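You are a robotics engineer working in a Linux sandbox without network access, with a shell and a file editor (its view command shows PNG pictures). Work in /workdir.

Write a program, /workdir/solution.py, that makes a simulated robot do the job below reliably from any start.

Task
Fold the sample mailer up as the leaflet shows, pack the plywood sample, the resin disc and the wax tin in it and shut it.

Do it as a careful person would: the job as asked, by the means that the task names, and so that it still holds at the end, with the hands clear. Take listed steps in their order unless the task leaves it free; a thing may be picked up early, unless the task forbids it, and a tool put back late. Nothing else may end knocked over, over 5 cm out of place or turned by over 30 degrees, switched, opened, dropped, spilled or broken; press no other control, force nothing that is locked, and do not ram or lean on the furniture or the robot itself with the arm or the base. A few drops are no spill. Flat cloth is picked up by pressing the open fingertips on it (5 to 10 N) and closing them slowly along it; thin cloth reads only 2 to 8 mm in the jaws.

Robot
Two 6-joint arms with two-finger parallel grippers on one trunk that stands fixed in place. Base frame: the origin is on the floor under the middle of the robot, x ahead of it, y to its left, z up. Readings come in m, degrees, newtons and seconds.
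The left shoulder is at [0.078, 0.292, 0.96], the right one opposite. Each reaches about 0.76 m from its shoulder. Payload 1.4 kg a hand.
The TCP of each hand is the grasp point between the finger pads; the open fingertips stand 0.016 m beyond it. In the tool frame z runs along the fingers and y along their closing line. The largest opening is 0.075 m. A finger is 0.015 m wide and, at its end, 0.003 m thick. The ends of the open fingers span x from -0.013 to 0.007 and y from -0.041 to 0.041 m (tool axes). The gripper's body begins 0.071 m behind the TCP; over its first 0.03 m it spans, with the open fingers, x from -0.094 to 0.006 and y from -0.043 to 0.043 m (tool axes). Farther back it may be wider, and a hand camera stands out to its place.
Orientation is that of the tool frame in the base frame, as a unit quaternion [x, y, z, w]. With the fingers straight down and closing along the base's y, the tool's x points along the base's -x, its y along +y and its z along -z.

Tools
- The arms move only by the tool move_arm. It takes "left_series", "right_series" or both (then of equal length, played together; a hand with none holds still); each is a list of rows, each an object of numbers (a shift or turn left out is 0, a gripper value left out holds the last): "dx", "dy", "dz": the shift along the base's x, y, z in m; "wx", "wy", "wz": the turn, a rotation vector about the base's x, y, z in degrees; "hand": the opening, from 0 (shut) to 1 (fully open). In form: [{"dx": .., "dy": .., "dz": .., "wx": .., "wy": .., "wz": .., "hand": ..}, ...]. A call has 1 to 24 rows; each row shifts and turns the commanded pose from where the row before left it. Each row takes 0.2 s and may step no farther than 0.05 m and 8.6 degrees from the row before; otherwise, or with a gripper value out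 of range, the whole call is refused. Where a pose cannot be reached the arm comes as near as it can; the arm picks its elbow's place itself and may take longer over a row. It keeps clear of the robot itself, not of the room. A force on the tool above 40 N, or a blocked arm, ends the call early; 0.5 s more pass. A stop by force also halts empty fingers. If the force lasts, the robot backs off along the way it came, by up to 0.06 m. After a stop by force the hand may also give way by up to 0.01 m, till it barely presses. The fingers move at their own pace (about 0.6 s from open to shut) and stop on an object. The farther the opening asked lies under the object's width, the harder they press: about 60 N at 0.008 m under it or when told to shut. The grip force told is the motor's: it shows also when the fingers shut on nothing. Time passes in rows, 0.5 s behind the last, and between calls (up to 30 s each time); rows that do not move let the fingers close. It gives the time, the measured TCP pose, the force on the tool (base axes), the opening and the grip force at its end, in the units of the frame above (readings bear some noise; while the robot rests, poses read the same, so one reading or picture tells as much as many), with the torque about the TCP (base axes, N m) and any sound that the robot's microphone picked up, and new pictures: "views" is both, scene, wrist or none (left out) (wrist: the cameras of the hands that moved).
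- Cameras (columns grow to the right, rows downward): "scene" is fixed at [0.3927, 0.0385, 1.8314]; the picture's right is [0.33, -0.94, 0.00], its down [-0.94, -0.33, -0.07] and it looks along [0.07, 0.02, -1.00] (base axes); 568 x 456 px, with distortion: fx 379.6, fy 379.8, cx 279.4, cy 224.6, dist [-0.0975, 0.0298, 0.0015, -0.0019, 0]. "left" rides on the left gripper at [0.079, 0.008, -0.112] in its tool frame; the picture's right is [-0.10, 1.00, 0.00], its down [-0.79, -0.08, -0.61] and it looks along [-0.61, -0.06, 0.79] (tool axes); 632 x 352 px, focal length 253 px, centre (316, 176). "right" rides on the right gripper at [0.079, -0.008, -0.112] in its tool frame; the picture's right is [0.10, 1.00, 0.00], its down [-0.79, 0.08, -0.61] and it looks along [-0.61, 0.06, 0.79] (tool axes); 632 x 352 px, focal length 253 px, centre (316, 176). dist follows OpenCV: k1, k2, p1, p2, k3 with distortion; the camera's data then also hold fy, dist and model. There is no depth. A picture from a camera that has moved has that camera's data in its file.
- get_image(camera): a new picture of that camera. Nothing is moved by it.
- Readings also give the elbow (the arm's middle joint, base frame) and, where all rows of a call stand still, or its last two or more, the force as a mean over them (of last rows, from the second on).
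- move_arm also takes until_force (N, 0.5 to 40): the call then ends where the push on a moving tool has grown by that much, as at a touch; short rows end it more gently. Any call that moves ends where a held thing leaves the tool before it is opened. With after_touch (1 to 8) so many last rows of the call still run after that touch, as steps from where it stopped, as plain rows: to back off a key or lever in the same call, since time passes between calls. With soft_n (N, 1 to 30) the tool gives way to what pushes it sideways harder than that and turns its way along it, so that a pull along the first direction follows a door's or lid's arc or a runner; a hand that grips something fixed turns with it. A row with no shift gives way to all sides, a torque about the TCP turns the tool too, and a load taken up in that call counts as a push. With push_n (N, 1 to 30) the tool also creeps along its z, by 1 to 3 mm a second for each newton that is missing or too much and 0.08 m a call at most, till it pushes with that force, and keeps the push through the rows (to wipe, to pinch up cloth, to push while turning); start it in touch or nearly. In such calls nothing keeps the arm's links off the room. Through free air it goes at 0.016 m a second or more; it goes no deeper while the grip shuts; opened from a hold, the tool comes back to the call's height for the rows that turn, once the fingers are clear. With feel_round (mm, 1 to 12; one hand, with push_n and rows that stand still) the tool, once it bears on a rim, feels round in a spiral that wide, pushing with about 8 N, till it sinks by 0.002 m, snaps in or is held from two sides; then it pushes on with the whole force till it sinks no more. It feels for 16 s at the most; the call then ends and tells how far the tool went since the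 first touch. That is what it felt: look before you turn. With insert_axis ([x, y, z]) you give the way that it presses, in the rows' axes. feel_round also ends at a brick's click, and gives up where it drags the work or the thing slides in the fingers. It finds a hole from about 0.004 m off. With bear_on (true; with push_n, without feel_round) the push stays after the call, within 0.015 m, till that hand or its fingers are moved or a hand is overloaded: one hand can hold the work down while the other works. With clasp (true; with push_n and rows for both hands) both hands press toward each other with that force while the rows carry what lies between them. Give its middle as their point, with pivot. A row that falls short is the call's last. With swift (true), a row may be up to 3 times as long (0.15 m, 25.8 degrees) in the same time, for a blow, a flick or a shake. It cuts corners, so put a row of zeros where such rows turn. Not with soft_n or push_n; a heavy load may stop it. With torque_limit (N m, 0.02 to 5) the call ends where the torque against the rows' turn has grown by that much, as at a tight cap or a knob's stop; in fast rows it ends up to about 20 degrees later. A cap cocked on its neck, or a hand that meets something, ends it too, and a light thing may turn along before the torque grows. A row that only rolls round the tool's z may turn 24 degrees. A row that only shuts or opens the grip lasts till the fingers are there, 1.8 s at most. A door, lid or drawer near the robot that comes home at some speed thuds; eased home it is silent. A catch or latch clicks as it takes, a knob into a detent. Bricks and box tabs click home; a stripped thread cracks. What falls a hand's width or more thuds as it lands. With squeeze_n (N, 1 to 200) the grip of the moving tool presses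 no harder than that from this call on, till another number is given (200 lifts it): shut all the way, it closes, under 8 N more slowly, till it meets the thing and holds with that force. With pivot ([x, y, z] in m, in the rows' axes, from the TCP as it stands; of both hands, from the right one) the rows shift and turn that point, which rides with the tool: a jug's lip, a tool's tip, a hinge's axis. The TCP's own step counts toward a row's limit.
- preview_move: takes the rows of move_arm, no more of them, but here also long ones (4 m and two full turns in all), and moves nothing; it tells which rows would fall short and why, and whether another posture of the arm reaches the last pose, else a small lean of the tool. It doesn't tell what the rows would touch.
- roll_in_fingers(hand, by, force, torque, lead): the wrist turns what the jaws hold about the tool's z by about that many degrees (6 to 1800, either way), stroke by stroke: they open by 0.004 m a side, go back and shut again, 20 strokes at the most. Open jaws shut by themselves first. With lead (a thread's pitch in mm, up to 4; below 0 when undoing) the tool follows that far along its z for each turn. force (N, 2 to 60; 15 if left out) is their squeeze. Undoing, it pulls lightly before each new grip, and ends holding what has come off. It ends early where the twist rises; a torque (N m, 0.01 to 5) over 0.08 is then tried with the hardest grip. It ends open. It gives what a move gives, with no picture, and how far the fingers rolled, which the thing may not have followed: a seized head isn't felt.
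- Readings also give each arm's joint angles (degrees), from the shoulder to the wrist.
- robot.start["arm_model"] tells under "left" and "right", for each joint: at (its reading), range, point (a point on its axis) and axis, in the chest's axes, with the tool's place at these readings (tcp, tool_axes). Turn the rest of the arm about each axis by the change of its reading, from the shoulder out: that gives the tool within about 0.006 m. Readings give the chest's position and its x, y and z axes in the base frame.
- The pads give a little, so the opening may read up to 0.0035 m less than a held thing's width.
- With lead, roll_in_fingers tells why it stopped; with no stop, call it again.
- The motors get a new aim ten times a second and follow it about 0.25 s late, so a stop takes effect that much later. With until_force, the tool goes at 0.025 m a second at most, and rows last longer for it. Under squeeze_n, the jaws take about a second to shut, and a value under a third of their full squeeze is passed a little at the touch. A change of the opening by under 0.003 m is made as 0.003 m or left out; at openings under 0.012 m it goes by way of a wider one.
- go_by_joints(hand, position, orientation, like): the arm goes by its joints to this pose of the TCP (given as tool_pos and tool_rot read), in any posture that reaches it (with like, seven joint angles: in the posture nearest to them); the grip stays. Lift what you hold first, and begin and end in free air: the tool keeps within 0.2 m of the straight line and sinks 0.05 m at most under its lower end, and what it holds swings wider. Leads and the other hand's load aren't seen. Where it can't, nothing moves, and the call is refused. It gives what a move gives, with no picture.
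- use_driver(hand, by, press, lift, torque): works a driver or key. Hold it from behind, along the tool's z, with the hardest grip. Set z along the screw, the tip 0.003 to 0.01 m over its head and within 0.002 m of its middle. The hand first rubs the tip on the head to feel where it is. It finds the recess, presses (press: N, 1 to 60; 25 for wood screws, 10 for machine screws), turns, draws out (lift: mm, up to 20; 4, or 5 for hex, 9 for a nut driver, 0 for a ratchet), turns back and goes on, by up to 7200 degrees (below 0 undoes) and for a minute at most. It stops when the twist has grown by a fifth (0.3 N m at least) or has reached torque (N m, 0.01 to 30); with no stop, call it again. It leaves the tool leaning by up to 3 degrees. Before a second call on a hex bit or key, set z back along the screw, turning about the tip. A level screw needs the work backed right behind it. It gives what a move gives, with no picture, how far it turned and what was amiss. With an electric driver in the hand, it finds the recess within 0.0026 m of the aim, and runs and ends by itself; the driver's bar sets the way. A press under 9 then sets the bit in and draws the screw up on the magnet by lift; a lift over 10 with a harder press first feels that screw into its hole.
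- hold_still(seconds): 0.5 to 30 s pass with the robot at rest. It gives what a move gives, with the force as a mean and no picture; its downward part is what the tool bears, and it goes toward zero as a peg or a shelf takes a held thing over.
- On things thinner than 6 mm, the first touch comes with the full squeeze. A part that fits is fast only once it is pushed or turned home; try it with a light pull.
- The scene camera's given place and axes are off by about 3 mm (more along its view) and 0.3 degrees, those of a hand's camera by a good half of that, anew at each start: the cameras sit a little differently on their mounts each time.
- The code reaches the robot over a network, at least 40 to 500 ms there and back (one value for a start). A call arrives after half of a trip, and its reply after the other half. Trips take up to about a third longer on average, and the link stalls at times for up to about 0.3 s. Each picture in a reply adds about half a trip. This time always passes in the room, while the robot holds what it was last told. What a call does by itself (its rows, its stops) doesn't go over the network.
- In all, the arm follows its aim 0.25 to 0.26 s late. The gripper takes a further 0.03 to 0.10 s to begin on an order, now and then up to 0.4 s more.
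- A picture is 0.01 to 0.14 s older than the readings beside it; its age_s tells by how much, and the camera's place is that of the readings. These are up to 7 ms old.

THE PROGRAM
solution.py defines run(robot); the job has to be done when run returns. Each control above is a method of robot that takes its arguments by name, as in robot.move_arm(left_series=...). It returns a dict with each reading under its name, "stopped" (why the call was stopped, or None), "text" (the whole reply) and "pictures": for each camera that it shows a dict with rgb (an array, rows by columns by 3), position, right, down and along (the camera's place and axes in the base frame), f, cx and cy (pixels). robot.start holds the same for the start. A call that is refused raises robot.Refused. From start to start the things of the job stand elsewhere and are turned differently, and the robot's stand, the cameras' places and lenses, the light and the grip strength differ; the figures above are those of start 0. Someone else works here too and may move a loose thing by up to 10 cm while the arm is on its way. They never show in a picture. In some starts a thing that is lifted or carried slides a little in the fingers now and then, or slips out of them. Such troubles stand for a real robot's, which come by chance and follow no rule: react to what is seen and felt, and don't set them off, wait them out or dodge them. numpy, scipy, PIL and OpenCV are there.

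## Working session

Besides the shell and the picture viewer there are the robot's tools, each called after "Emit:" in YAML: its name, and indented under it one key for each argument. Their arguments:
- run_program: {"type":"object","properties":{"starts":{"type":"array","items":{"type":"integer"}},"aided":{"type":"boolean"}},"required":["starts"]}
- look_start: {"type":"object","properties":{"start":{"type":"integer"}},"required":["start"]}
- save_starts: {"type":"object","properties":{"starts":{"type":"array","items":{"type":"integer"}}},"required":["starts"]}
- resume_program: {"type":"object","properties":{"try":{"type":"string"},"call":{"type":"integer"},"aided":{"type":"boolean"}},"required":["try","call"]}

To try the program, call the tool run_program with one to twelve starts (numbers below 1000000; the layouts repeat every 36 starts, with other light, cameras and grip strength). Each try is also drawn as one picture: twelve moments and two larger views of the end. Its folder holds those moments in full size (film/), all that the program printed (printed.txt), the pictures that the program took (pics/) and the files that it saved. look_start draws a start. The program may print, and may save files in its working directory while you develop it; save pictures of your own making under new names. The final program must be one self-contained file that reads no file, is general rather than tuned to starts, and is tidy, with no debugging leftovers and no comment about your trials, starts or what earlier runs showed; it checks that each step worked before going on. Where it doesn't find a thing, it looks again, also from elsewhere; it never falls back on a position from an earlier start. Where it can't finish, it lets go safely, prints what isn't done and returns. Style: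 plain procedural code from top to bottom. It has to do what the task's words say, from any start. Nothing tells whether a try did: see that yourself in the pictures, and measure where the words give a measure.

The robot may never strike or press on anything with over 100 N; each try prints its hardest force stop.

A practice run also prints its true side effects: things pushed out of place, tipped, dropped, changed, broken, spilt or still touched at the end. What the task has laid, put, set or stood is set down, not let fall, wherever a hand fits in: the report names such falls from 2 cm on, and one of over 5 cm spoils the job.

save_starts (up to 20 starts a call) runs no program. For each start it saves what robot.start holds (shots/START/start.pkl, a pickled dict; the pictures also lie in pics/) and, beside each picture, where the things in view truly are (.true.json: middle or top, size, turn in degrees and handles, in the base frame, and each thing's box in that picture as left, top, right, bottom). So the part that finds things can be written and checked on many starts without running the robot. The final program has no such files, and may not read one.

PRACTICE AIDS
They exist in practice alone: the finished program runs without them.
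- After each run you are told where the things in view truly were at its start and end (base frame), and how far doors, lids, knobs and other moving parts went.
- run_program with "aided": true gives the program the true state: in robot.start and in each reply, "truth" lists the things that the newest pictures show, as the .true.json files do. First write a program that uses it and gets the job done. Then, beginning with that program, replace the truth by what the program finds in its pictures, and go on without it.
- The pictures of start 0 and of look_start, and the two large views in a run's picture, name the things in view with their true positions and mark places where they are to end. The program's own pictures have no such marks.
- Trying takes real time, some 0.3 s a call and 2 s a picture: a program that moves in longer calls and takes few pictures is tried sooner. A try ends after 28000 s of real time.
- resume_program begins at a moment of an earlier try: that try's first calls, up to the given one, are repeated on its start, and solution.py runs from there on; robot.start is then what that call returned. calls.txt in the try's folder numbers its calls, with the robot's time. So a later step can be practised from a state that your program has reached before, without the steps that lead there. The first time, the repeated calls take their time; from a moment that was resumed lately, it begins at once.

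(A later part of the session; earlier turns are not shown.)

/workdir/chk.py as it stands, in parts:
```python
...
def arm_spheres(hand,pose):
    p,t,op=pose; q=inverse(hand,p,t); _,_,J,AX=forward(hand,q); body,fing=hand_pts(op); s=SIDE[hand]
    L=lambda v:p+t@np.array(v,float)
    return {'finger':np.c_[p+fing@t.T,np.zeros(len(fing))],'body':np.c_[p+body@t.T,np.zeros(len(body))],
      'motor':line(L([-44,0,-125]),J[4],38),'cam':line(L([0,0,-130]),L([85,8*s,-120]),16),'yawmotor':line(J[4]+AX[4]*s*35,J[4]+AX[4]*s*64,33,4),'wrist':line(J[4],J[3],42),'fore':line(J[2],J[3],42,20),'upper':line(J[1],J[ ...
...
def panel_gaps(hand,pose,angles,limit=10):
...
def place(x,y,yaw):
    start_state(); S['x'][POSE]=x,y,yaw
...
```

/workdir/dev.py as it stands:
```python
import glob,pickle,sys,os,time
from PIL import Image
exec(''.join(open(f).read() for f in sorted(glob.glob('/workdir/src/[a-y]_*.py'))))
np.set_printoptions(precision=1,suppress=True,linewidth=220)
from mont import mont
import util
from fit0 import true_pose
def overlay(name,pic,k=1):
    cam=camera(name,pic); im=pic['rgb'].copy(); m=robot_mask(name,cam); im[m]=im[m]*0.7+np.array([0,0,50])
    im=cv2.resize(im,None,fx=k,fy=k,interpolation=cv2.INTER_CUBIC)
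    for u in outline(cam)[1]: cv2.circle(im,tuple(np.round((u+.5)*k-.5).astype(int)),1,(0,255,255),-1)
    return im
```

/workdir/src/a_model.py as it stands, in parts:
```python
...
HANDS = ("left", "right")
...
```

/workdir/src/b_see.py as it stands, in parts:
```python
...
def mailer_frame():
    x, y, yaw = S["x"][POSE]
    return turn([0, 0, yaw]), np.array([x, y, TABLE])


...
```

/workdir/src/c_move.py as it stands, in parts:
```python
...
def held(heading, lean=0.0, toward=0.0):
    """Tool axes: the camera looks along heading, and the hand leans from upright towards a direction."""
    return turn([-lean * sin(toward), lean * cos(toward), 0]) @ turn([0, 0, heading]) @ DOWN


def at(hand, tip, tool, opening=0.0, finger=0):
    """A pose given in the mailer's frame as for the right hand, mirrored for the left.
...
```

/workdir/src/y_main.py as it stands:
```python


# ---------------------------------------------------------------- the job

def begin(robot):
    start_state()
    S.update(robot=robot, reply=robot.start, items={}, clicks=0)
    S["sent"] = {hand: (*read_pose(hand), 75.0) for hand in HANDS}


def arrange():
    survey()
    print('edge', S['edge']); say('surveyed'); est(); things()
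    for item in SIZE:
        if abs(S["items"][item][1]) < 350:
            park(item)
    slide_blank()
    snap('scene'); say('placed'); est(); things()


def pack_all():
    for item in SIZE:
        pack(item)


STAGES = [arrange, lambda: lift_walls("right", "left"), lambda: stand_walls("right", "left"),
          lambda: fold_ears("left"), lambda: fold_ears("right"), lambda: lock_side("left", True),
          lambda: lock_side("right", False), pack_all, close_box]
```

```bash
cd /workdir && for x in 338 358 390 410 430; do echo "#### $x"; python3 mock.py $x 0 -90 | cut -c1-150 | grep -v "hands yawmotor"; done; echo "### panels"; python3 mock.py 380 0 -90 -p | cut -c1-260 | grep -v "release:"
```

```text
#### 338
stage 1
stage 2
  WARN ['stand_walls:1373'] {'l chest body': 10}
  WARN ['stand_walls:1377', 'push_front:1223'] {'l chest body': 10}
  WARN ['stand_walls:1377', 'push_front:1224'] {'l chest body': 25}
  WARN ['stand_walls:1377', 'push_front:1228'] {'l chest body': 25}
stage 3
  WARN ['fold_ears:1412', 'hold_bottom:1398'] {'r chest cam': -2}
  WARN ['fold_ears:1412', 'hold_bottom:1401'] {'r chest cam': 0}
  WARN ['fold_ears:1412', 'hold_bottom:1402'] {'r chest cam': 13}
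  WARN ['hold_bottom:1402', 'press:553'] {'r chest cam': 30}
  WARN ['fold_ears:1415', 'fold_ear:1204'] {'l chest cam': 2}
  WARN ['fold_ears:1415', 'fold_ear:1206'] {'l chest cam': 16}
  WARN ['fold_ears:1422', 'leave_bottom:1408'] {'r chest cam': -2}
stage 4
  WARN ['fold_ears:1412', 'hold_bottom:1398'] {'r chest cam': 10, 'l chest cam': -2}
  WARN ['fold_ears:1412', 'hold_bottom:1401'] {'l chest cam': 0}
  WARN ['fold_ears:1412', 'hold_bottom:1402'] {'l chest cam': 13}
  WARN ['hold_bottom:1402', 'press:553'] {'l chest cam': 30}
  WARN ['fold_ears:1415', 'fold_ear:1204'] {'r chest cam': 2}
  WARN ['fold_ears:1415', 'fold_ear:1206'] {'r chest cam': 16}
  WARN ['fold_ears:1422', 'leave_bottom:1408'] {'l chest cam': -2}
stage 5
  WARN ['lock_side:1434', 'hold_bottom:1398'] {'l chest cam': 10, 'r chest cam': -2}
  WARN ['lock_side:1434', 'hold_bottom:1401'] {'r chest cam': 0}
  WARN ['lock_side:1434', 'hold_bottom:1402'] {'r chest cam': 13}
  WARN ['hold_bottom:1402', 'press:553'] {'r chest cam': 30}
  WARN ['square_walls:1429', 'push_front:1228'] {'l chest body': 25}
  WARN ['lock_side:1436', 'square_walls:1430'] {'l chest body': 32}
  WARN ['crease_side:1258', 'poke:1130'] {'l chest cam': 0}
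  WARN ['crease_side:1258', 'poke:1133'] {'l chest cam': 0}
  WARN ['poke:1134', 'press:553'] {'l chest cam': 11}
  WARN ['poke:1134', 'press:553'] {'l chest cam': 13}
  WARN ['crease_side:1258', 'poke:1136'] {'l chest cam': 12}
  WARN ['crease_side:1258', 'poke:1138'] {'l chest cam': 0}
  WARN ['crease_side:1258', 'poke:1141'] {'l chest cam': 0}
  WARN ['lock_side:1438', 'crease_side:1261'] {'l chest cam': 0}
  WARN ['lock_side:1438', 'crease_side:1262'] {'l chest cam': 0}
  WARN ['lock_side:1438', 'crease_side:1264'] {'l chest cam': 0}
  WARN ['lock_side:1438', 'crease_side:1267'] {'l chest cam': 0}
  WARN ['lock_side:1440', 'raise_side:1278'] {'l chest cam': 0}
  WARN ['lock_side:1440', 'raise_side:1279'] {'l chest cam': 0}
  WARN ['lock_side:1440', 'raise_side:1281'] {'l chest cam': 0}
  WARN ['lock_side:1440', 'raise_side:1284'] {'l chest cam': 0}
  WARN ['lock_side:1440', 'raise_side:1285'] {'l chest cam': 0}
  WARN ['lock_side:1440', 'raise_side:1286'] {'l chest cam': 0}
  WARN ['lock_side:1442', 'roll_side:1299'] {'l chest cam': 1}
  WARN ['lock_side:1442', 'roll_side:1301'] {'l chest cam': 9}
  WARN ['lock_side:1442', 'roll_side:1301'] {'l chest cam': 5}
  WARN ['lock_side:1442', 'roll_side:1301'] {'l chest cam': 5}
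  WARN ['lock_side:1442', 'roll_side:1301'] {'l chest cam': 5}
  WARN ['lock_side:1442', 'roll_side:1301'] {'l chest cam': 4}
  WARN ['lock_side:1442', 'roll_side:1301'] {'l chest cam': 4}
  WARN ['lock_side:1442', 'roll_side:1301'] {'l chest cam': 13}
  WARN ['lock_side:1442', 'roll_side:1301'] {'l chest cam': 24}
  WARN ['lock_side:1442', 'roll_side:1305'] {'l chest cam': 24}
  WARN ['lock_side:1442', 'roll_side:1307'] {'l chest cam': 24}
  WARN ['roll_side:1309', 'seat:1317'] {'l chest cam': 24}
  WARN ['roll_side:1309', 'seat:1320'] {'l chest cam': 15}
  WARN ['roll_side:1309', 'seat:1321'] {'l chest cam': 15}
  WARN ['roll_side:1309', 'seat:1323'] {'l chest cam': 17}
  WARN ['roll_side:1309', 'seat:1325'] {'l chest cam': 24}
  WARN ['roll_side:1309', 'seat:1329'] {'l chest cam': 24}
  WARN ['roll_side:1309', 'seat:1330'] {'l chest cam': 7}
  WARN ['roll_side:1309', 'seat:1331'] {'l chest cam': 7}
  WARN ['roll_side:1309', 'seat:1334'] {'l chest cam': 4}
  WARN ['lock_side:1443', 'leave_bottom:1408'] {'r chest cam': -2}
stage 6
  WARN ['lock_side:1434', 'hold_bottom:1398'] {'l chest cam': -2, 'r chest cam': 10}
  WARN ['lock_side:1434', 'hold_bottom:1401'] {'l chest cam': 0}
  WARN ['lock_side:1434', 'hold_bottom:1402'] {'l chest cam': 13}
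  WARN ['hold_bottom:1402', 'press:553'] {'l chest cam': 30}
  WARN ['crease_side:1258', 'poke:1130'] {'r chest cam': 0}
  WARN ['crease_side:1258', 'poke:1133'] {'r chest cam': 0}
  WARN ['poke:1134', 'press:553'] {'r chest cam': 11}
  WARN ['poke:1134', 'press:553'] {'r chest cam': 13}
  WARN ['crease_side:1258', 'poke:1136'] {'r chest cam': 12}
  WARN ['crease_side:1258', 'poke:1138'] {'r chest cam': 0}
  WARN ['crease_side:1258', 'poke:1141'] {'r chest cam': 0}
  WARN ['lock_side:1438', 'crease_side:1261'] {'r chest cam': 0}
  WARN ['lock_side:1438', 'crease_side:1262'] {'r chest cam': 0}
  WARN ['lock_side:1438', 'crease_side:1264'] {'r chest cam': 0}
  WARN ['lock_side:1438', 'crease_side:1267'] {'r chest cam': 0}
  WARN ['lock_side:1440', 'raise_side:1278'] {'r chest cam': 0}
  WARN ['lock_side:1440', 'raise_side:1279'] {'r chest cam': 0}
  WARN ['lock_side:1440', 'raise_side:1281'] {'r chest cam': 0}
  WARN ['lock_side:1440', 'raise_side:1284'] {'r chest cam': 0}
  WARN ['lock_side:1440', 'raise_side:1285'] {'r chest cam': 0}
  WARN ['lock_side:1440', 'raise_side:1286'] {'r chest cam': 0}
  WARN ['lock_side:1442', 'roll_side:1299'] {'r chest cam': 1}
  WARN ['lock_side:1442', 'roll_side:1301'] {'r chest cam': 9}
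  WARN ['lock_side:1442', 'roll_side:1301'] {'r chest cam': 5}
  WARN ['lock_side:1442', 'roll_side:1301'] {'r chest cam': 5}
  WARN ['lock_side:1442', 'roll_side:1301'] {'r chest cam': 5}
  WARN ['lock_side:1442', 'roll_side:1301'] {'r chest cam': 4}
  WARN ['lock_side:1442', 'roll_side:1301'] {'r chest cam': 4}
  WARN ['lock_side:1442', 'roll_side:1301'] {'r chest cam': 13}
  WARN ['lock_side:1442', 'roll_side:1301'] {'r chest cam': 24}
  WARN ['lock_side:1442', 'roll_side:1305'] {'r chest cam': 24}
  WARN ['lock_side:1442', 'roll_side:1307'] {'r chest cam': 24}
  WARN ['roll_side:1309', 'seat:1317'] {'r chest cam': 24}
  WARN ['roll_side:1309', 'seat:1320'] {'r chest cam': 15}
  WARN ['roll_side:1309', 'seat:1321'] {'r chest cam': 15}
  WARN ['roll_side:1309', 'seat:1323'] {'r chest cam': 17}
  WARN ['roll_side:1309', 'seat:1325'] {'r chest cam': 24}
  WARN ['roll_side:1309', 'seat:1329'] {'r chest cam': 24}
  WARN ['roll_side:1309', 'seat:1330'] {'r chest cam': 7}
  WARN ['roll_side:1309', 'seat:1331'] {'r chest cam': 7}
  WARN ['roll_side:1309', 'seat:1334'] {'r chest cam': 4}
  WARN ['lock_side:1443', 'leave_bottom:1408'] {'l chest cam': -2}
stage 7
  WARN ['park:973', 'pick:941'] {'r chest cam': 4}
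  WARN ['pack:1506', 'put_in:1468'] {'r chest cam': -12}
  WARN ['pack:1506', 'put_in:1484'] {'r chest cam': 0}
  WARN ['pack:1506', 'put_in:1487'] {'r chest cam': 16}
  WARN ['pack:1506', 'put_in:1487'] {'r chest cam': 16}
  WARN ['pack:1506', 'put_in:1487'] {'r chest cam': 19}
  WARN ['pack:1506', 'put_in:1487'] {'r chest cam': 23}
  WARN ['release:965', 'press:553'] {'r chest cam': 24}
  WARN ['release:965', 'press:553'] {'r chest cam': 25}
  WARN ['release:965', 'press:553'] {'r chest cam': 27}
  WARN ['release:965', 'press:553'] {'r chest cam': 28}
  WARN ['release:965', 'press:553'] {'r chest cam': 29}
  WARN ['release:965', 'press:553'] {'r chest cam': 31}
  WARN ['pack:1506', 'put_in:1493'] {'r chest cam': 13}
  WARN ['pack:1506', 'put_in:1497'] {'r chest cam': -6}
  WARN ['pack:1504', 'pick:941'] {'r chest cam': -6}
  WARN ['pack:1504', 'pick:941'] {'l chest cam': -2}
stage 8
  WARN ['close_box:1615', 'bend_flap:1569'] {'r chest fore': 23}
  WARN ['close_box:1620', 'shut_lid:1592'] {'r chest wrist': 30}
mock ok, sim time 528
#### 358
stage 1
stage 2
  WARN ['stand_walls:1373'] {'l chest body': 30}
  WARN ['stand_walls:1377', 'push_front:1223'] {'l chest body': 30, 'l chest wrist': 30}
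stage 3
  WARN ['fold_ears:1412', 'hold_bottom:1398'] {'r chest cam': 18}
  WARN ['fold_ears:1412', 'hold_bottom:1401'] {'r chest cam': 20}
  WARN ['fold_ears:1415', 'fold_ear:1204'] {'l chest cam': 22}
  WARN ['fold_ears:1422', 'leave_bottom:1408'] {'r chest cam': 18}
stage 4
  WARN ['fold_ears:1412', 'hold_bottom:1398'] {'r chest cam': 29, 'l chest cam': 18}
  WARN ['fold_ears:1412', 'hold_bottom:1401'] {'l chest cam': 20}
  WARN ['fold_ears:1415', 'fold_ear:1204'] {'r chest cam': 22}
  WARN ['fold_ears:1422', 'leave_bottom:1408'] {'l chest cam': 18}
stage 5
  WARN ['lock_side:1434', 'hold_bottom:1398'] {'l chest cam': 29, 'r chest cam': 18}
  WARN ['lock_side:1434', 'hold_bottom:1401'] {'r chest cam': 20}
  WARN ['crease_side:1258', 'poke:1130'] {'l chest cam': 20}
  WARN ['crease_side:1258', 'poke:1133'] {'l chest cam': 20}
  WARN ['poke:1134', 'press:553'] {'l chest cam': 26}
  WARN ['poke:1134', 'press:553'] {'l chest cam': 27}
  WARN ['crease_side:1258', 'poke:1136'] {'l chest cam': 26}
  WARN ['crease_side:1258', 'poke:1138'] {'l chest cam': 20}
  WARN ['crease_side:1258', 'poke:1141'] {'l chest cam': 20}
  WARN ['lock_side:1438', 'crease_side:1261'] {'l chest cam': 20}
  WARN ['lock_side:1438', 'crease_side:1262'] {'l chest cam': 20}
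  WARN ['lock_side:1438', 'crease_side:1264'] {'l chest cam': 20}
  WARN ['lock_side:1438', 'crease_side:1267'] {'l chest cam': 20}
  WARN ['lock_side:1440', 'raise_side:1278'] {'l chest cam': 20}
  WARN ['lock_side:1440', 'raise_side:1279'] {'l chest cam': 20}
  WARN ['lock_side:1440', 'raise_side:1281'] {'l chest cam': 20}
  WARN ['lock_side:1440', 'raise_side:1284'] {'l chest cam': 20}
  WARN ['lock_side:1440', 'raise_side:1285'] {'l chest cam': 20}
  WARN ['lock_side:1440', 'raise_side:1286'] {'l chest cam': 19}
  WARN ['lock_side:1442', 'roll_side:1299'] {'l chest cam': 21}
  WARN ['lock_side:1442', 'roll_side:1301'] {'l chest cam': 27}
  WARN ['lock_side:1442', 'roll_side:1301'] {'l chest cam': 25}
  WARN ['lock_side:1442', 'roll_side:1301'] {'l chest cam': 25}
  WARN ['lock_side:1442', 'roll_side:1301'] {'l chest cam': 25}
  WARN ['lock_side:1442', 'roll_side:1301'] {'l chest cam': 24}
  WARN ['lock_side:1442', 'roll_side:1301'] {'l chest cam': 24}
  WARN ['lock_side:1442', 'roll_side:1301'] {'l chest cam': 31}
  WARN ['roll_side:1309', 'seat:1330'] {'l chest cam': 27}
  WARN ['roll_side:1309', 'seat:1331'] {'l chest cam': 27}
  WARN ['roll_side:1309', 'seat:1334'] {'l chest cam': 24}
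  WARN ['lock_side:1443', 'leave_bottom:1408'] {'r chest cam': 18}
stage 6
  WARN ['lock_side:1434', 'hold_bottom:1398'] {'l chest cam': 18, 'r chest cam': 29}
  WARN ['lock_side:1434', 'hold_bottom:1401'] {'l chest cam': 20}
  WARN ['crease_side:1258', 'poke:1130'] {'r chest cam': 20}
  WARN ['crease_side:1258', 'poke:1133'] {'r chest cam': 20}
  WARN ['poke:1134', 'press:553'] {'r chest cam': 26}
  WARN ['poke:1134', 'press:553'] {'r chest cam': 27}
  WARN ['crease_side:1258', 'poke:1136'] {'r chest cam': 26}
  WARN ['crease_side:1258', 'poke:1138'] {'r chest cam': 20}
  WARN ['crease_side:1258', 'poke:1141'] {'r chest cam': 20}
  WARN ['lock_side:1438', 'crease_side:1261'] {'r chest cam': 20}
  WARN ['lock_side:1438', 'crease_side:1262'] {'r chest cam': 20}
  WARN ['lock_side:1438', 'crease_side:1264'] {'r chest cam': 20}
  WARN ['lock_side:1438', 'crease_side:1267'] {'r chest cam': 20}
  WARN ['lock_side:1440', 'raise_side:1278'] {'r chest cam': 20}
  WARN ['lock_side:1440', 'raise_side:1279'] {'r chest cam': 20}
  WARN ['lock_side:1440', 'raise_side:1281'] {'r chest cam': 20}
  WARN ['lock_side:1440', 'raise_side:1284'] {'r chest cam': 20}
  WARN ['lock_side:1440', 'raise_side:1285'] {'r chest cam': 20}
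  WARN ['lock_side:1440', 'raise_side:1286'] {'r chest cam': 19}
  WARN ['lock_side:1442', 'roll_side:1299'] {'r chest cam': 21}
  WARN ['lock_side:1442', 'roll_side:1301'] {'r chest cam': 27}
  WARN ['lock_side:1442', 'roll_side:1301'] {'r chest cam': 25}
  WARN ['lock_side:1442', 'roll_side:1301'] {'r chest cam': 25}
  WARN ['lock_side:1442', 'roll_side:1301'] {'r chest cam': 25}
  WARN ['lock_side:1442', 'roll_side:1301'] {'r chest cam': 24}
  WARN ['lock_side:1442', 'roll_side:1301'] {'r chest cam': 24}
  WARN ['lock_side:1442', 'roll_side:1301'] {'r chest cam': 31}
  WARN ['roll_side:1309', 'seat:1330'] {'r chest cam': 27}
  WARN ['roll_side:1309', 'seat:1331'] {'r chest cam': 27}
  WARN ['roll_side:1309', 'seat:1334'] {'r chest cam': 24}
  WARN ['lock_side:1443', 'leave_bottom:1408'] {'l chest cam': 18}
stage 7
  WARN ['park:973', 'pick:941'] {'r chest cam': 23}
  WARN ['pack:1506', 'put_in:1468'] {'r chest cam': -5}
  WARN ['pack:1506', 'put_in:1484'] {'r chest cam': 20}
  WARN ['pack:1506', 'put_in:1497'] {'r chest cam': 14}
  WARN ['pack:1504', 'pick:941'] {'r chest cam': 14}
  WARN ['pack:1504', 'pick:941'] {'l chest cam': 18}
stage 8
mock ok, sim time 528
#### 390
stage 1
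  WARN ['lift_walls:1359', 'lift_by_wing:1174'] {'hands finger-yawmotor': 26}
stage 2
stage 3
stage 4
stage 5
stage 6
stage 7
  WARN ['pack:1506', 'put_in:1468'] {'r chest cam': 5}
stage 8
mock ok, sim time 528
#### 410
stage 1
  WARN ['lift_walls:1359', 'lift_by_wing:1174'] {'hands finger-yawmotor': 25}
stage 2
stage 3
stage 4
stage 5
stage 6
stage 7
  WARN ['pack:1506', 'put_in:1468'] {'r chest cam': 12}
stage 8
mock ok, sim time 528
#### 430
stage 1
  WARN ['lift_walls:1359', 'lift_by_wing:1174'] {'hands finger-yawmotor': 24}
stage 2
stage 3
stage 4
stage 5
stage 6
stage 7
  WARN ['pack:1506', 'put_in:1468'] {'r chest cam': 15}
stage 8
mock ok, sim time 529
### panels
stage 1
  WARN ['lift_walls:1350'] {'r lid/finger': 1}
  WARN ['lift_walls:1350', 'press:553'] {'r lid/finger': -1}
  WARN ['lift_walls:1350', 'press:553'] {'r lid/finger': -1}
  WARN ['lift_walls:1350', 'press:553'] {'r lid/finger': -1}
  WARN ['poke:1134', 'press:553'] {'l lid/finger': 3}
  WARN ['poke:1134', 'press:553'] {'l lid/finger': 1}
  WARN ['lift_walls:1351', 'poke:1136'] {'l lid/finger': 1, 'l left wing/finger': -1}
  WARN ['lift_walls:1356'] {'r front/finger': 2}
  WARN ['lift_walls:1356', 'press:553'] {'r front/finger': -1}
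  WARN ['lift_walls:1356', 'press:553'] {'r front/finger': -1}
  WARN ['lift_walls:1356', 'press:553'] {'r front/finger': -1}
  WARN ['lift_walls:1359', 'lift_by_wing:1172'] {'l left wing/finger': -1, 'l lid/finger': 2}
  WARN ['lift_walls:1359', 'lift_by_wing:1174'] {'hands finger-yawmotor': 27}
  WARN ['lift_walls:1360'] {'r front/finger': -1}
  WARN ['lift_walls:1359', 'lift_by_wing:1172'] {'l left wing/finger': -1, 'l lid/finger': 2}
  WARN ['lift_walls:1359', 'lift_by_wing:1174'] {'l left wing/finger': -1}
stage 2
  WARN ['stand_walls:1377', 'push_front:1224'] {'l front/finger': -1}
  WARN ['stand_walls:1377', 'push_front:1224'] {'l front/finger': -1}
  WARN ['stand_walls:1377', 'push_front:1224'] {'l front/finger': 0}
  WARN ['stand_walls:1377', 'push_front:1224'] {'l front/finger': 0}
  WARN ['stand_walls:1377', 'push_front:1224'] {'l front/finger': 0}
  WARN ['stand_walls:1377', 'push_front:1224'] {'l front/finger': 0}
  WARN ['stand_walls:1377', 'push_front:1224'] {'l front/finger': 0}
  WARN ['stand_walls:1377', 'push_front:1224'] {'l front/finger': 0}
  WARN ['stand_walls:1377', 'push_front:1224'] {'l front/finger': 1}
  WARN ['stand_walls:1377', 'push_front:1224'] {'l front/finger': 1}
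  WARN ['stand_walls:1386'] {'r right outer/finger': 2}
  WARN ['stand_walls:1386', 'press:553'] {'r right outer/finger': -1, 'r right top/finger': 3}
  WARN ['stand_walls:1386', 'press:553'] {'r right outer/finger': -1, 'r right top/finger': 0}
  WARN ['stand_walls:1386', 'press:553'] {'r right outer/finger': -1, 'r right top/finger': 0}
  WARN ['stand_walls:1386', 'press:553'] {'r right outer/finger': -1, 'r right top/finger': 0}
  WARN ['stand_walls:1388', 'push_back:1240'] {'l flap/finger': 1}
  WARN ['stand_walls:1388', 'push_back:1240'] {'l flap/finger': 1}
  WARN ['stand_walls:1388', 'push_back:1240'] {'l flap/finger': 1}
  WARN ['stand_walls:1388', 'push_back:1240'] {'l flap/finger': 1}
  WARN ['stand_walls:1388', 'push_back:1240'] {'l flap/finger': 1}
  WARN ['stand_walls:1388', 'push_back:1240'] {'l flap/finger': 1}
  WARN ['stand_walls:1388', 'push_back:1240'] {'l flap/finger': 1}
stage 3
  WARN ['fold_ears:1415', 'fold_ear:1206'] {'l left back ear/finger': 1}
  WARN ['fold_ears:1415', 'fold_ear:1206'] {'l left back ear/finger': 1}
  WARN ['fold_ears:1415', 'fold_ear:1206'] {'l left back ear/finger': 1}
  WARN ['fold_ears:1415', 'fold_ear:1206'] {'l left back ear/finger': 1}
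  WARN ['fold_ears:1415', 'fold_ear:1206'] {'l left back ear/finger': 0}
  WARN ['fold_ears:1415', 'fold_ear:1206'] {'l left back ear/finger': 0}
  WARN ['fold_ears:1415', 'fold_ear:1206'] {'l left back ear/finger': 0}
  WARN ['fold_ears:1415', 'fold_ear:1206'] {'l left back ear/finger': 0}
  WARN ['fold_ears:1415', 'fold_ear:1206'] {'l left front ear/finger': 0}
  WARN ['fold_ears:1415', 'fold_ear:1206'] {'l left front ear/finger': 0}
  WARN ['fold_ears:1415', 'fold_ear:1206'] {'l left front ear/finger': 0}
  WARN ['fold_ears:1415', 'fold_ear:1206'] {'l left front ear/finger': 1}
  WARN ['fold_ears:1415', 'fold_ear:1206'] {'l left front ear/finger': 1}
  WARN ['fold_ears:1415', 'fold_ear:1206'] {'l left front ear/finger': 1}
  WARN ['fold_ears:1415', 'fold_ear:1206'] {'l left front ear/finger': 1}
  WARN ['fold_ears:1415', 'fold_ear:1206'] {'l left front ear/finger': 1}
stage 4
  WARN ['fold_ears:1412', 'hold_bottom:1402'] {'l left wing/body': 2}
  WARN ['hold_bottom:1402', 'press:553'] {'l left wing/body': 1}
  WARN ['hold_bottom:1402', 'press:553'] {'l left wing/body': 1}
  WARN ['hold_bottom:1402', 'press:553'] {'l left front ear/body': 3, 'l left wing/body': 1}
  WARN ['fold_ears:1415', 'fold_ear:1206'] {'r right back ear/finger': 1}
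  WARN ['fold_ears:1415', 'fold_ear:1206'] {'r right back ear/finger': 1}
  WARN ['fold_ears:1415', 'fold_ear:1206'] {'r right back ear/finger': 1}
  WARN ['fold_ears:1415', 'fold_ear:1206'] {'r right back ear/finger': 1}
  WARN ['fold_ears:1415', 'fold_ear:1206'] {'r right back ear/finger': 0}
  WARN ['fold_ears:1415', 'fold_ear:1206'] {'r right back ear/finger': 0}
  WARN ['fold_ears:1415', 'fold_ear:1206'] {'r right back ear/finger': 0}
  WARN ['fold_ears:1415', 'fold_ear:1206'] {'r right back ear/finger': 0}
  WARN ['fold_ears:1415', 'fold_ear:1206'] {'r right front ear/finger': 0}
  WARN ['fold_ears:1415', 'fold_ear:1206'] {'r right front ear/finger': 0}
  WARN ['fold_ears:1415', 'fold_ear:1206'] {'r right front ear/finger': 0}
  WARN ['fold_ears:1415', 'fold_ear:1206'] {'r right front ear/finger': 1}
  WARN ['fold_ears:1415', 'fold_ear:1206'] {'r right front ear/finger': 1}
  WARN ['fold_ears:1415', 'fold_ear:1206'] {'r right front ear/finger': 1}
  WARN ['fold_ears:1415', 'fold_ear:1206'] {'r right front ear/finger': 1}
  WARN ['fold_ears:1415', 'fold_ear:1206'] {'r right front ear/finger': 1}
  WARN ['fold_ears:1422', 'leave_bottom:1408'] {'l left wing/body': 3}
stage 5
  WARN ['hold_bottom:1402', 'press:553'] {'r right front ear/body': 3}
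  WARN ['square_walls:1427', 'push_back:1240'] {'l flap/finger': 1}
  WARN ['square_walls:1427', 'push_back:1240'] {'l flap/finger': 1}
  WARN ['square_walls:1427', 'push_back:1243'] {'l flap/finger': -1}
  WARN ['square_walls:1429', 'push_front:1224'] {'l front/finger': -1}
  WARN ['square_walls:1429', 'push_front:1224'] {'l front/finger': 0}
  WARN ['poke:1134', 'press:553'] {'l left top/finger': 2, 'l left inner/finger': 1}
  WARN ['crease_side:1258', 'poke:1136'] {'l left inner/finger': -1, 'l left outer/finger': 2}
  WARN ['lock_side:1438', 'crease_side:1261'] {'l left inner/finger': 0}
  WARN ['lock_side:1440', 'raise_side:1279'] {'l left inner/finger': -1}
  WARN ['lock_side:1440', 'raise_side:1281'] {'l left inner/finger': -1}
  WARN ['lock_side:1442', 'roll_side:1299'] {'l left inner/finger': -1}
  WARN ['lock_side:1442', 'roll_side:1301'] {'l left outer/finger': 3, 'l left inner/finger': -1}
  WARN ['lock_side:1442', 'roll_side:1301'] {'l left outer/finger': 0, 'l left top/finger': -1, 'l left inner/finger': -1}
  WARN ['lock_side:1442', 'roll_side:1301'] {'l left inner/finger': -1}
  WARN ['lock_side:1442', 'roll_side:1301'] {'l left front ear/finger': 3, 'l left inner/finger': -1}
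  WARN ['lock_side:1442', 'roll_side:1301'] {'l left front ear/finger': 3, 'l left inner/finger': -1}
  WARN ['lock_side:1442', 'roll_side:1301'] {'l left inner/finger': -1}
  WARN ['lock_side:1442', 'roll_side:1301'] {'l left inner/finger': -1, 'l left inner/body': 2}
  WARN ['lock_side:1442', 'roll_side:1301'] {'l left outer/finger': 0, 'l left inner/finger': -1, 'l left inner/body': -1}
  WARN ['lock_side:1442', 'roll_side:1305'] {'l left outer/finger': -1, 'l left inner/finger': -1, 'l left inner/body': -1}
  WARN ['lock_side:1442', 'roll_side:1307'] {'l left front ear/finger': -1, 'l left back ear/finger': 3, 'l left inner/body': -1}
  WARN ['roll_side:1309', 'seat:1317'] {'l left front ear/finger': -1, 'l left back ear/finger': 3, 'l left inner/finger': 3, 'l left inner/body': -1}
  WARN ['roll_side:1309', 'seat:1320'] {'l left outer/finger': 0, 'l left inner/finger': -1, 'l left inner/body': -1}
  WARN ['roll_side:1309', 'seat:1321'] {'l left front ear/finger': -1, 'l left inner/finger': 3, 'l left inner/body': 1}
  WARN ['roll_side:1309', 'seat:1323'] {'l left front ear/finger': -1, 'l left inner/finger': 3, 'l left inner/body': -1, 'l left back ear/finger': 2}
  WARN ['roll_side:1309', 'seat:1325'] {'l left outer/finger': 0, 'l left inner/finger': -1, 'l left inner/body': -1}
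  WARN ['roll_side:1309', 'seat:1329'] {'l left outer/finger': -1, 'l left inner/finger': -1, 'l left inner/body': -1}
  WARN ['roll_side:1309', 'seat:1330'] {'l left inner/finger': -1}
stage 6
  WARN ['hold_bottom:1402', 'press:553'] {'l left top/finger': 3, 'l left inner/finger': 2}
  WARN ['hold_bottom:1402', 'press:553'] {'l left outer/body': 3, 'l left top/finger': 3, 'l left top/body': 2, 'l left inner/finger': 2}
  WARN ['hold_bottom:1402', 'press:553'] {'l left outer/body': 2, 'l left top/finger': 2, 'l left top/body': 1, 'l left inner/finger': 1}
  WARN ['poke:1134', 'press:553'] {'r right top/finger': 2, 'r right inner/finger': 2}
  WARN ['crease_side:1258', 'poke:1136'] {'r right inner/finger': -1, 'r right outer/finger': 3}
  WARN ['lock_side:1438', 'crease_side:1261'] {'r right inner/finger': 0}
  WARN ['lock_side:1440', 'raise_side:1279'] {'r right inner/finger': -1}
  WARN ['lock_side:1440', 'raise_side:1281'] {'r right inner/finger': -1}
  WARN ['lock_side:1442', 'roll_side:1299'] {'r right inner/finger': -1}
  WARN ['lock_side:1442', 'roll_side:1301'] {'r right outer/finger': 3, 'r right inner/finger': -1}
  WARN ['lock_side:1442', 'roll_side:1301'] {'r right outer/finger': 0, 'r right top/finger': -1, 'r right inner/finger': -1}
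  WARN ['lock_side:1442', 'roll_side:1301'] {'r right front ear/finger': 3, 'r right inner/finger': -1}
  WARN ['lock_side:1442', 'roll_side:1301'] {'r right front ear/finger': 3, 'r right inner/finger': -1}
  WARN ['lock_side:1442', 'roll_side:1301'] {'r right front ear/finger': 2, 'r right inner/finger': -1}
  WARN ['lock_side:1442', 'roll_side:1301'] {'r right inner/finger': -1}
  WARN ['lock_side:1442', 'roll_side:1301'] {'r right inner/finger': -1, 'r right inner/body': 2}
  WARN ['lock_side:1442', 'roll_side:1301'] {'r right outer/finger': 0, 'r right inner/finger': -1, 'r right inner/body': -1}
  WARN ['lock_side:1442', 'roll_side:1305'] {'r right outer/finger': -1, 'r right inner/finger': -1, 'r right inner/body': -1}
  WARN ['lock_side:1442', 'roll_side:1307'] {'r right front ear/finger': -1, 'r right back ear/finger': 0, 'r right inner/body': -1}
  WARN ['roll_side:1309', 'seat:1317'] {'r right front ear/finger': -1, 'r right back ear/finger': 0, 'r right inner/finger': 3, 'r right inner/body': -1}
  WARN ['roll_side:1309', 'seat:1320'] {'r right outer/finger': 0, 'r right inner/finger': -1, 'r right inner/body': -1}
  WARN ['roll_side:1309', 'seat:1321'] {'r right front ear/finger': -1, 'r right back ear/finger': 1, 'r right inner/finger': 3, 'r right inner/body': 1}
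  WARN ['roll_side:1309', 'seat:1323'] {'r right front ear/finger': -1, 'r right back ear/finger': 0, 'r right inner/finger': 3, 'r right inner/body': -1}
  WARN ['roll_side:1309', 'seat:1325'] {'r right outer/finger': 0, 'r right inner/finger': -1, 'r right inner/body': -1}
  WARN ['roll_side:1309', 'seat:1329'] {'r right outer/finger': -1, 'r right inner/finger': -1, 'r right inner/body': -1}
  WARN ['roll_side:1309', 'seat:1330'] {'r right inner/finger': -1}
stage 7
  WARN ['pack:1506', 'put_in:1468'] {'r chest cam': 2}
  WARN ['pack:1506', 'put_in:1468'] {'r right wing/body': 3}
  WARN ['pack:1506', 'put_in:1487'] {'r flap/yawmotor': -11}
  WARN ['pack:1506', 'put_in:1487'] {'r flap/yawmotor': -16}
  WARN ['pack:1506', 'put_in:1487'] {'r flap/yawmotor': -16}
  WARN ['pack:1506', 'put_in:1493'] {'r front/finger': 3, 'r flap/yawmotor': -16}
  WARN ['pack:1506', 'put_in:1484'] {'hands yawmotor-yawmotor': 18}
  WARN ['pack:1506', 'put_in:1487'] {'hands yawmotor-yawmotor': 21}
  WARN ['pack:1506', 'put_in:1487'] {'l flap/yawmotor': -11}
  WARN ['pack:1506', 'put_in:1487'] {'l flap/yawmotor': -16}
  WARN ['pack:1506', 'put_in:1487'] {'l flap/yawmotor': -16, 'hands yawmotor-body': 22}
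  WARN ['pack:1506', 'put_in:1493'] {'l front/finger': 2, 'l lid/finger': 3, 'l flap/yawmotor': -16, 'hands yawmotor-body': 22, 'hands yawmotor-yawmotor': 15}
stage 8
  WARN ['close_box:1610', 'grip_front:1521'] {'r front/finger': -1}
  WARN ['close_box:1611', 'fold_wing:1543'] {'l left wing/finger': 1}
  WARN ['close_box:1611', 'fold_wing:1545'] {'l lid/finger': -1, 'l flap/finger': -1, 'l left wing/finger': -1}
  WARN ['close_box:1614', 'free_front:1527'] {'r front/finger': -1}
  WARN ['close_box:1610', 'grip_front:1521'] {'l front/finger': -1}
  WARN ['close_box:1611', 'fold_wing:1543'] {'r right wing/finger': 1}
  WARN ['close_box:1611', 'fold_wing:1545'] {'r lid/finger': -1, 'r flap/finger': -1, 'r right wing/finger': -1}
  WARN ['close_box:1615', 'bend_flap:1567'] {'r flap/finger': 0}
  WARN ['close_box:1615', 'bend_flap:1569'] {'r flap/finger': -1}
  WARN ['close_box:1615', 'bend_flap:1569'] {'r flap/finger': -1}
  WARN ['close_box:1615', 'bend_flap:1569'] {'r flap/finger': -1}
  WARN ['close_box:1615', 'bend_flap:1569'] {'r flap/finger': -1}
  WARN ['close_box:1615', 'bend_flap:1572'] {'r flap/finger': -1}
  WARN ['close_box:1615', 'bend_flap:1573'] {'r flap/finger': -1}
  WARN ['close_box:1615', 'bend_flap:1574'] {'r flap/finger': -1}
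  WARN ['close_box:1616', 'free_front:1527'] {'l front/finger': -1}
  WARN ['close_box:1620', 'shut_lid:1592'] {'r flap/finger': -1}
  WARN ['close_box:1620', 'shut_lid:1592'] {'r flap/finger': -1}
  WARN ['close_box:1620', 'shut_lid:1592'] {'r flap/finger': -1}
  WARN ['close_box:1620', 'shut_lid:1592'] {'r flap/finger': -1}
  WARN ['close_box:1620', 'shut_lid:1592'] {'r flap/finger': -1}
  WARN ['close_box:1620', 'shut_lid:1592'] {'r flap/finger': -1}
mock ok, sim time 528
```

```bash
cd /workdir && cat > k8.py <<'E'
exec(open('/workdir/chk.py').read())
place(400,0,-90)
A={'front':88,'back':87,'lid':0,'flap':0}
for h in HANDS: A.update({h+' '+k:90 for k in('outer','top','inner','front ear','back ear')})
def plygap(pose,px=0):
    r,o=mailer_frame(); P=(arm_spheres('right',pose)['finger'][:,:3]-o)@r
    d=np.maximum(0,abs(P-[px,2,11.6])-[22.5,35,9]); return np.linalg.norm(d,axis=1).min()
res=[]
for heading in (80,90,100,165,180,190):
  for front in ((26,32,38) if heading<120 else (6,9,12,15)):
    for out in ((-16,-12,-8,-4) if heading<120 else (-8,0,8,16,24)):
      for x in ((53,56) if heading<120 else (49,)):
        for y in (2,6,10,14):
            tool=held(heading,np.hypot(front,out),np.degrees(np.arctan2(-front,out)))
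            p=at('right',(x,y,10),tool,53); g=panel_gaps('right',p,A,30); g={k:v for k,v in g.items() if 'bottom' not in k and 'ear' not in k}
            g['ply']=round(plygap(p,-2)); tilt=np.degrees(np.arcsin(abs(tool[2,1])))
            res.append((min(g.values()),heading,front,out,x,y,round(tilt),sorted(g.items(),key=lambda t:t[1])[:4]))
for hs in ((80,90,100),(165,180,190)):
    for r in sorted([r for r in res if r[1] in hs],key=lambda r:(-r[0],r[6]))[:7]: print(r)
E
time python3 k8.py
```

```text
(1, 80, 32, -12, 56, 2, 6, [('ply', 1), ('right inner/finger', 2), ('right top/finger', 3), ('front/finger', 5)])
(1, 80, 32, -12, 56, 6, 6, [('ply', 1), ('right inner/finger', 2), ('lid/body', 3), ('right top/finger', 3)])
(0, 80, 32, -8, 53, 2, 2, [('ply', 0), ('right inner/finger', 1), ('right top/finger', 2), ('front/finger', 4)])
(0, 80, 32, -8, 53, 6, 2, [('ply', 0), ('right inner/finger', 1), ('right top/finger', 2), ('lid/body', 4)])
(0, 80, 32, -8, 53, 10, 2, [('lid/body', 0), ('ply', 0), ('right inner/finger', 1), ('right top/finger', 2)])
(0, 80, 38, -12, 53, 6, 5, [('ply', 0), ('front/finger', 1), ('right inner/finger', 4), ('right top/finger', 5)])
(0, 80, 38, -12, 53, 10, 5, [('ply', 0), ('right inner/finger', 4), ('front/finger', 5), ('right top/finger', 5)])
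(1, 180, 12, 0, 49, 10, 12, [('front/finger', 1), ('flap/yawmotor', 4), ('lid/finger', 5), ('back/finger', 7)])
(1, 180, 12, 16, 49, 14, 12, [('lid/finger', 1), ('front/finger', 2), ('flap/yawmotor', 2), ('back/finger', 3)])
(1, 190, 9, 16, 49, 10, 12, [('front/finger', 1), ('lid/finger', 1), ('flap/yawmotor', 2), ('back/finger', 5)])
(1, 190, 9, 24, 49, 10, 13, [('front/finger', 1), ('lid/finger', 1), ('flap/yawmotor', 3), ('right inner/finger', 3)])
(1, 190, 12, 16, 49, 14, 14, [('front/finger', 1), ('lid/finger', 1), ('back/finger', 3), ('flap/yawmotor', 9)])
(0, 190, 9, 8, 49, 10, 10, [('front/finger', 0), ('lid/finger', 1), ('flap/yawmotor', 2), ('back/finger', 6)])
(0, 180, 12, 0, 49, 14, 12, [('flap/yawmotor', 0), ('lid/finger', 2), ('back/finger', 3), ('front/finger', 4)])
real	0m11.488s
user	0m11.492s
sys	0m0.109s
```

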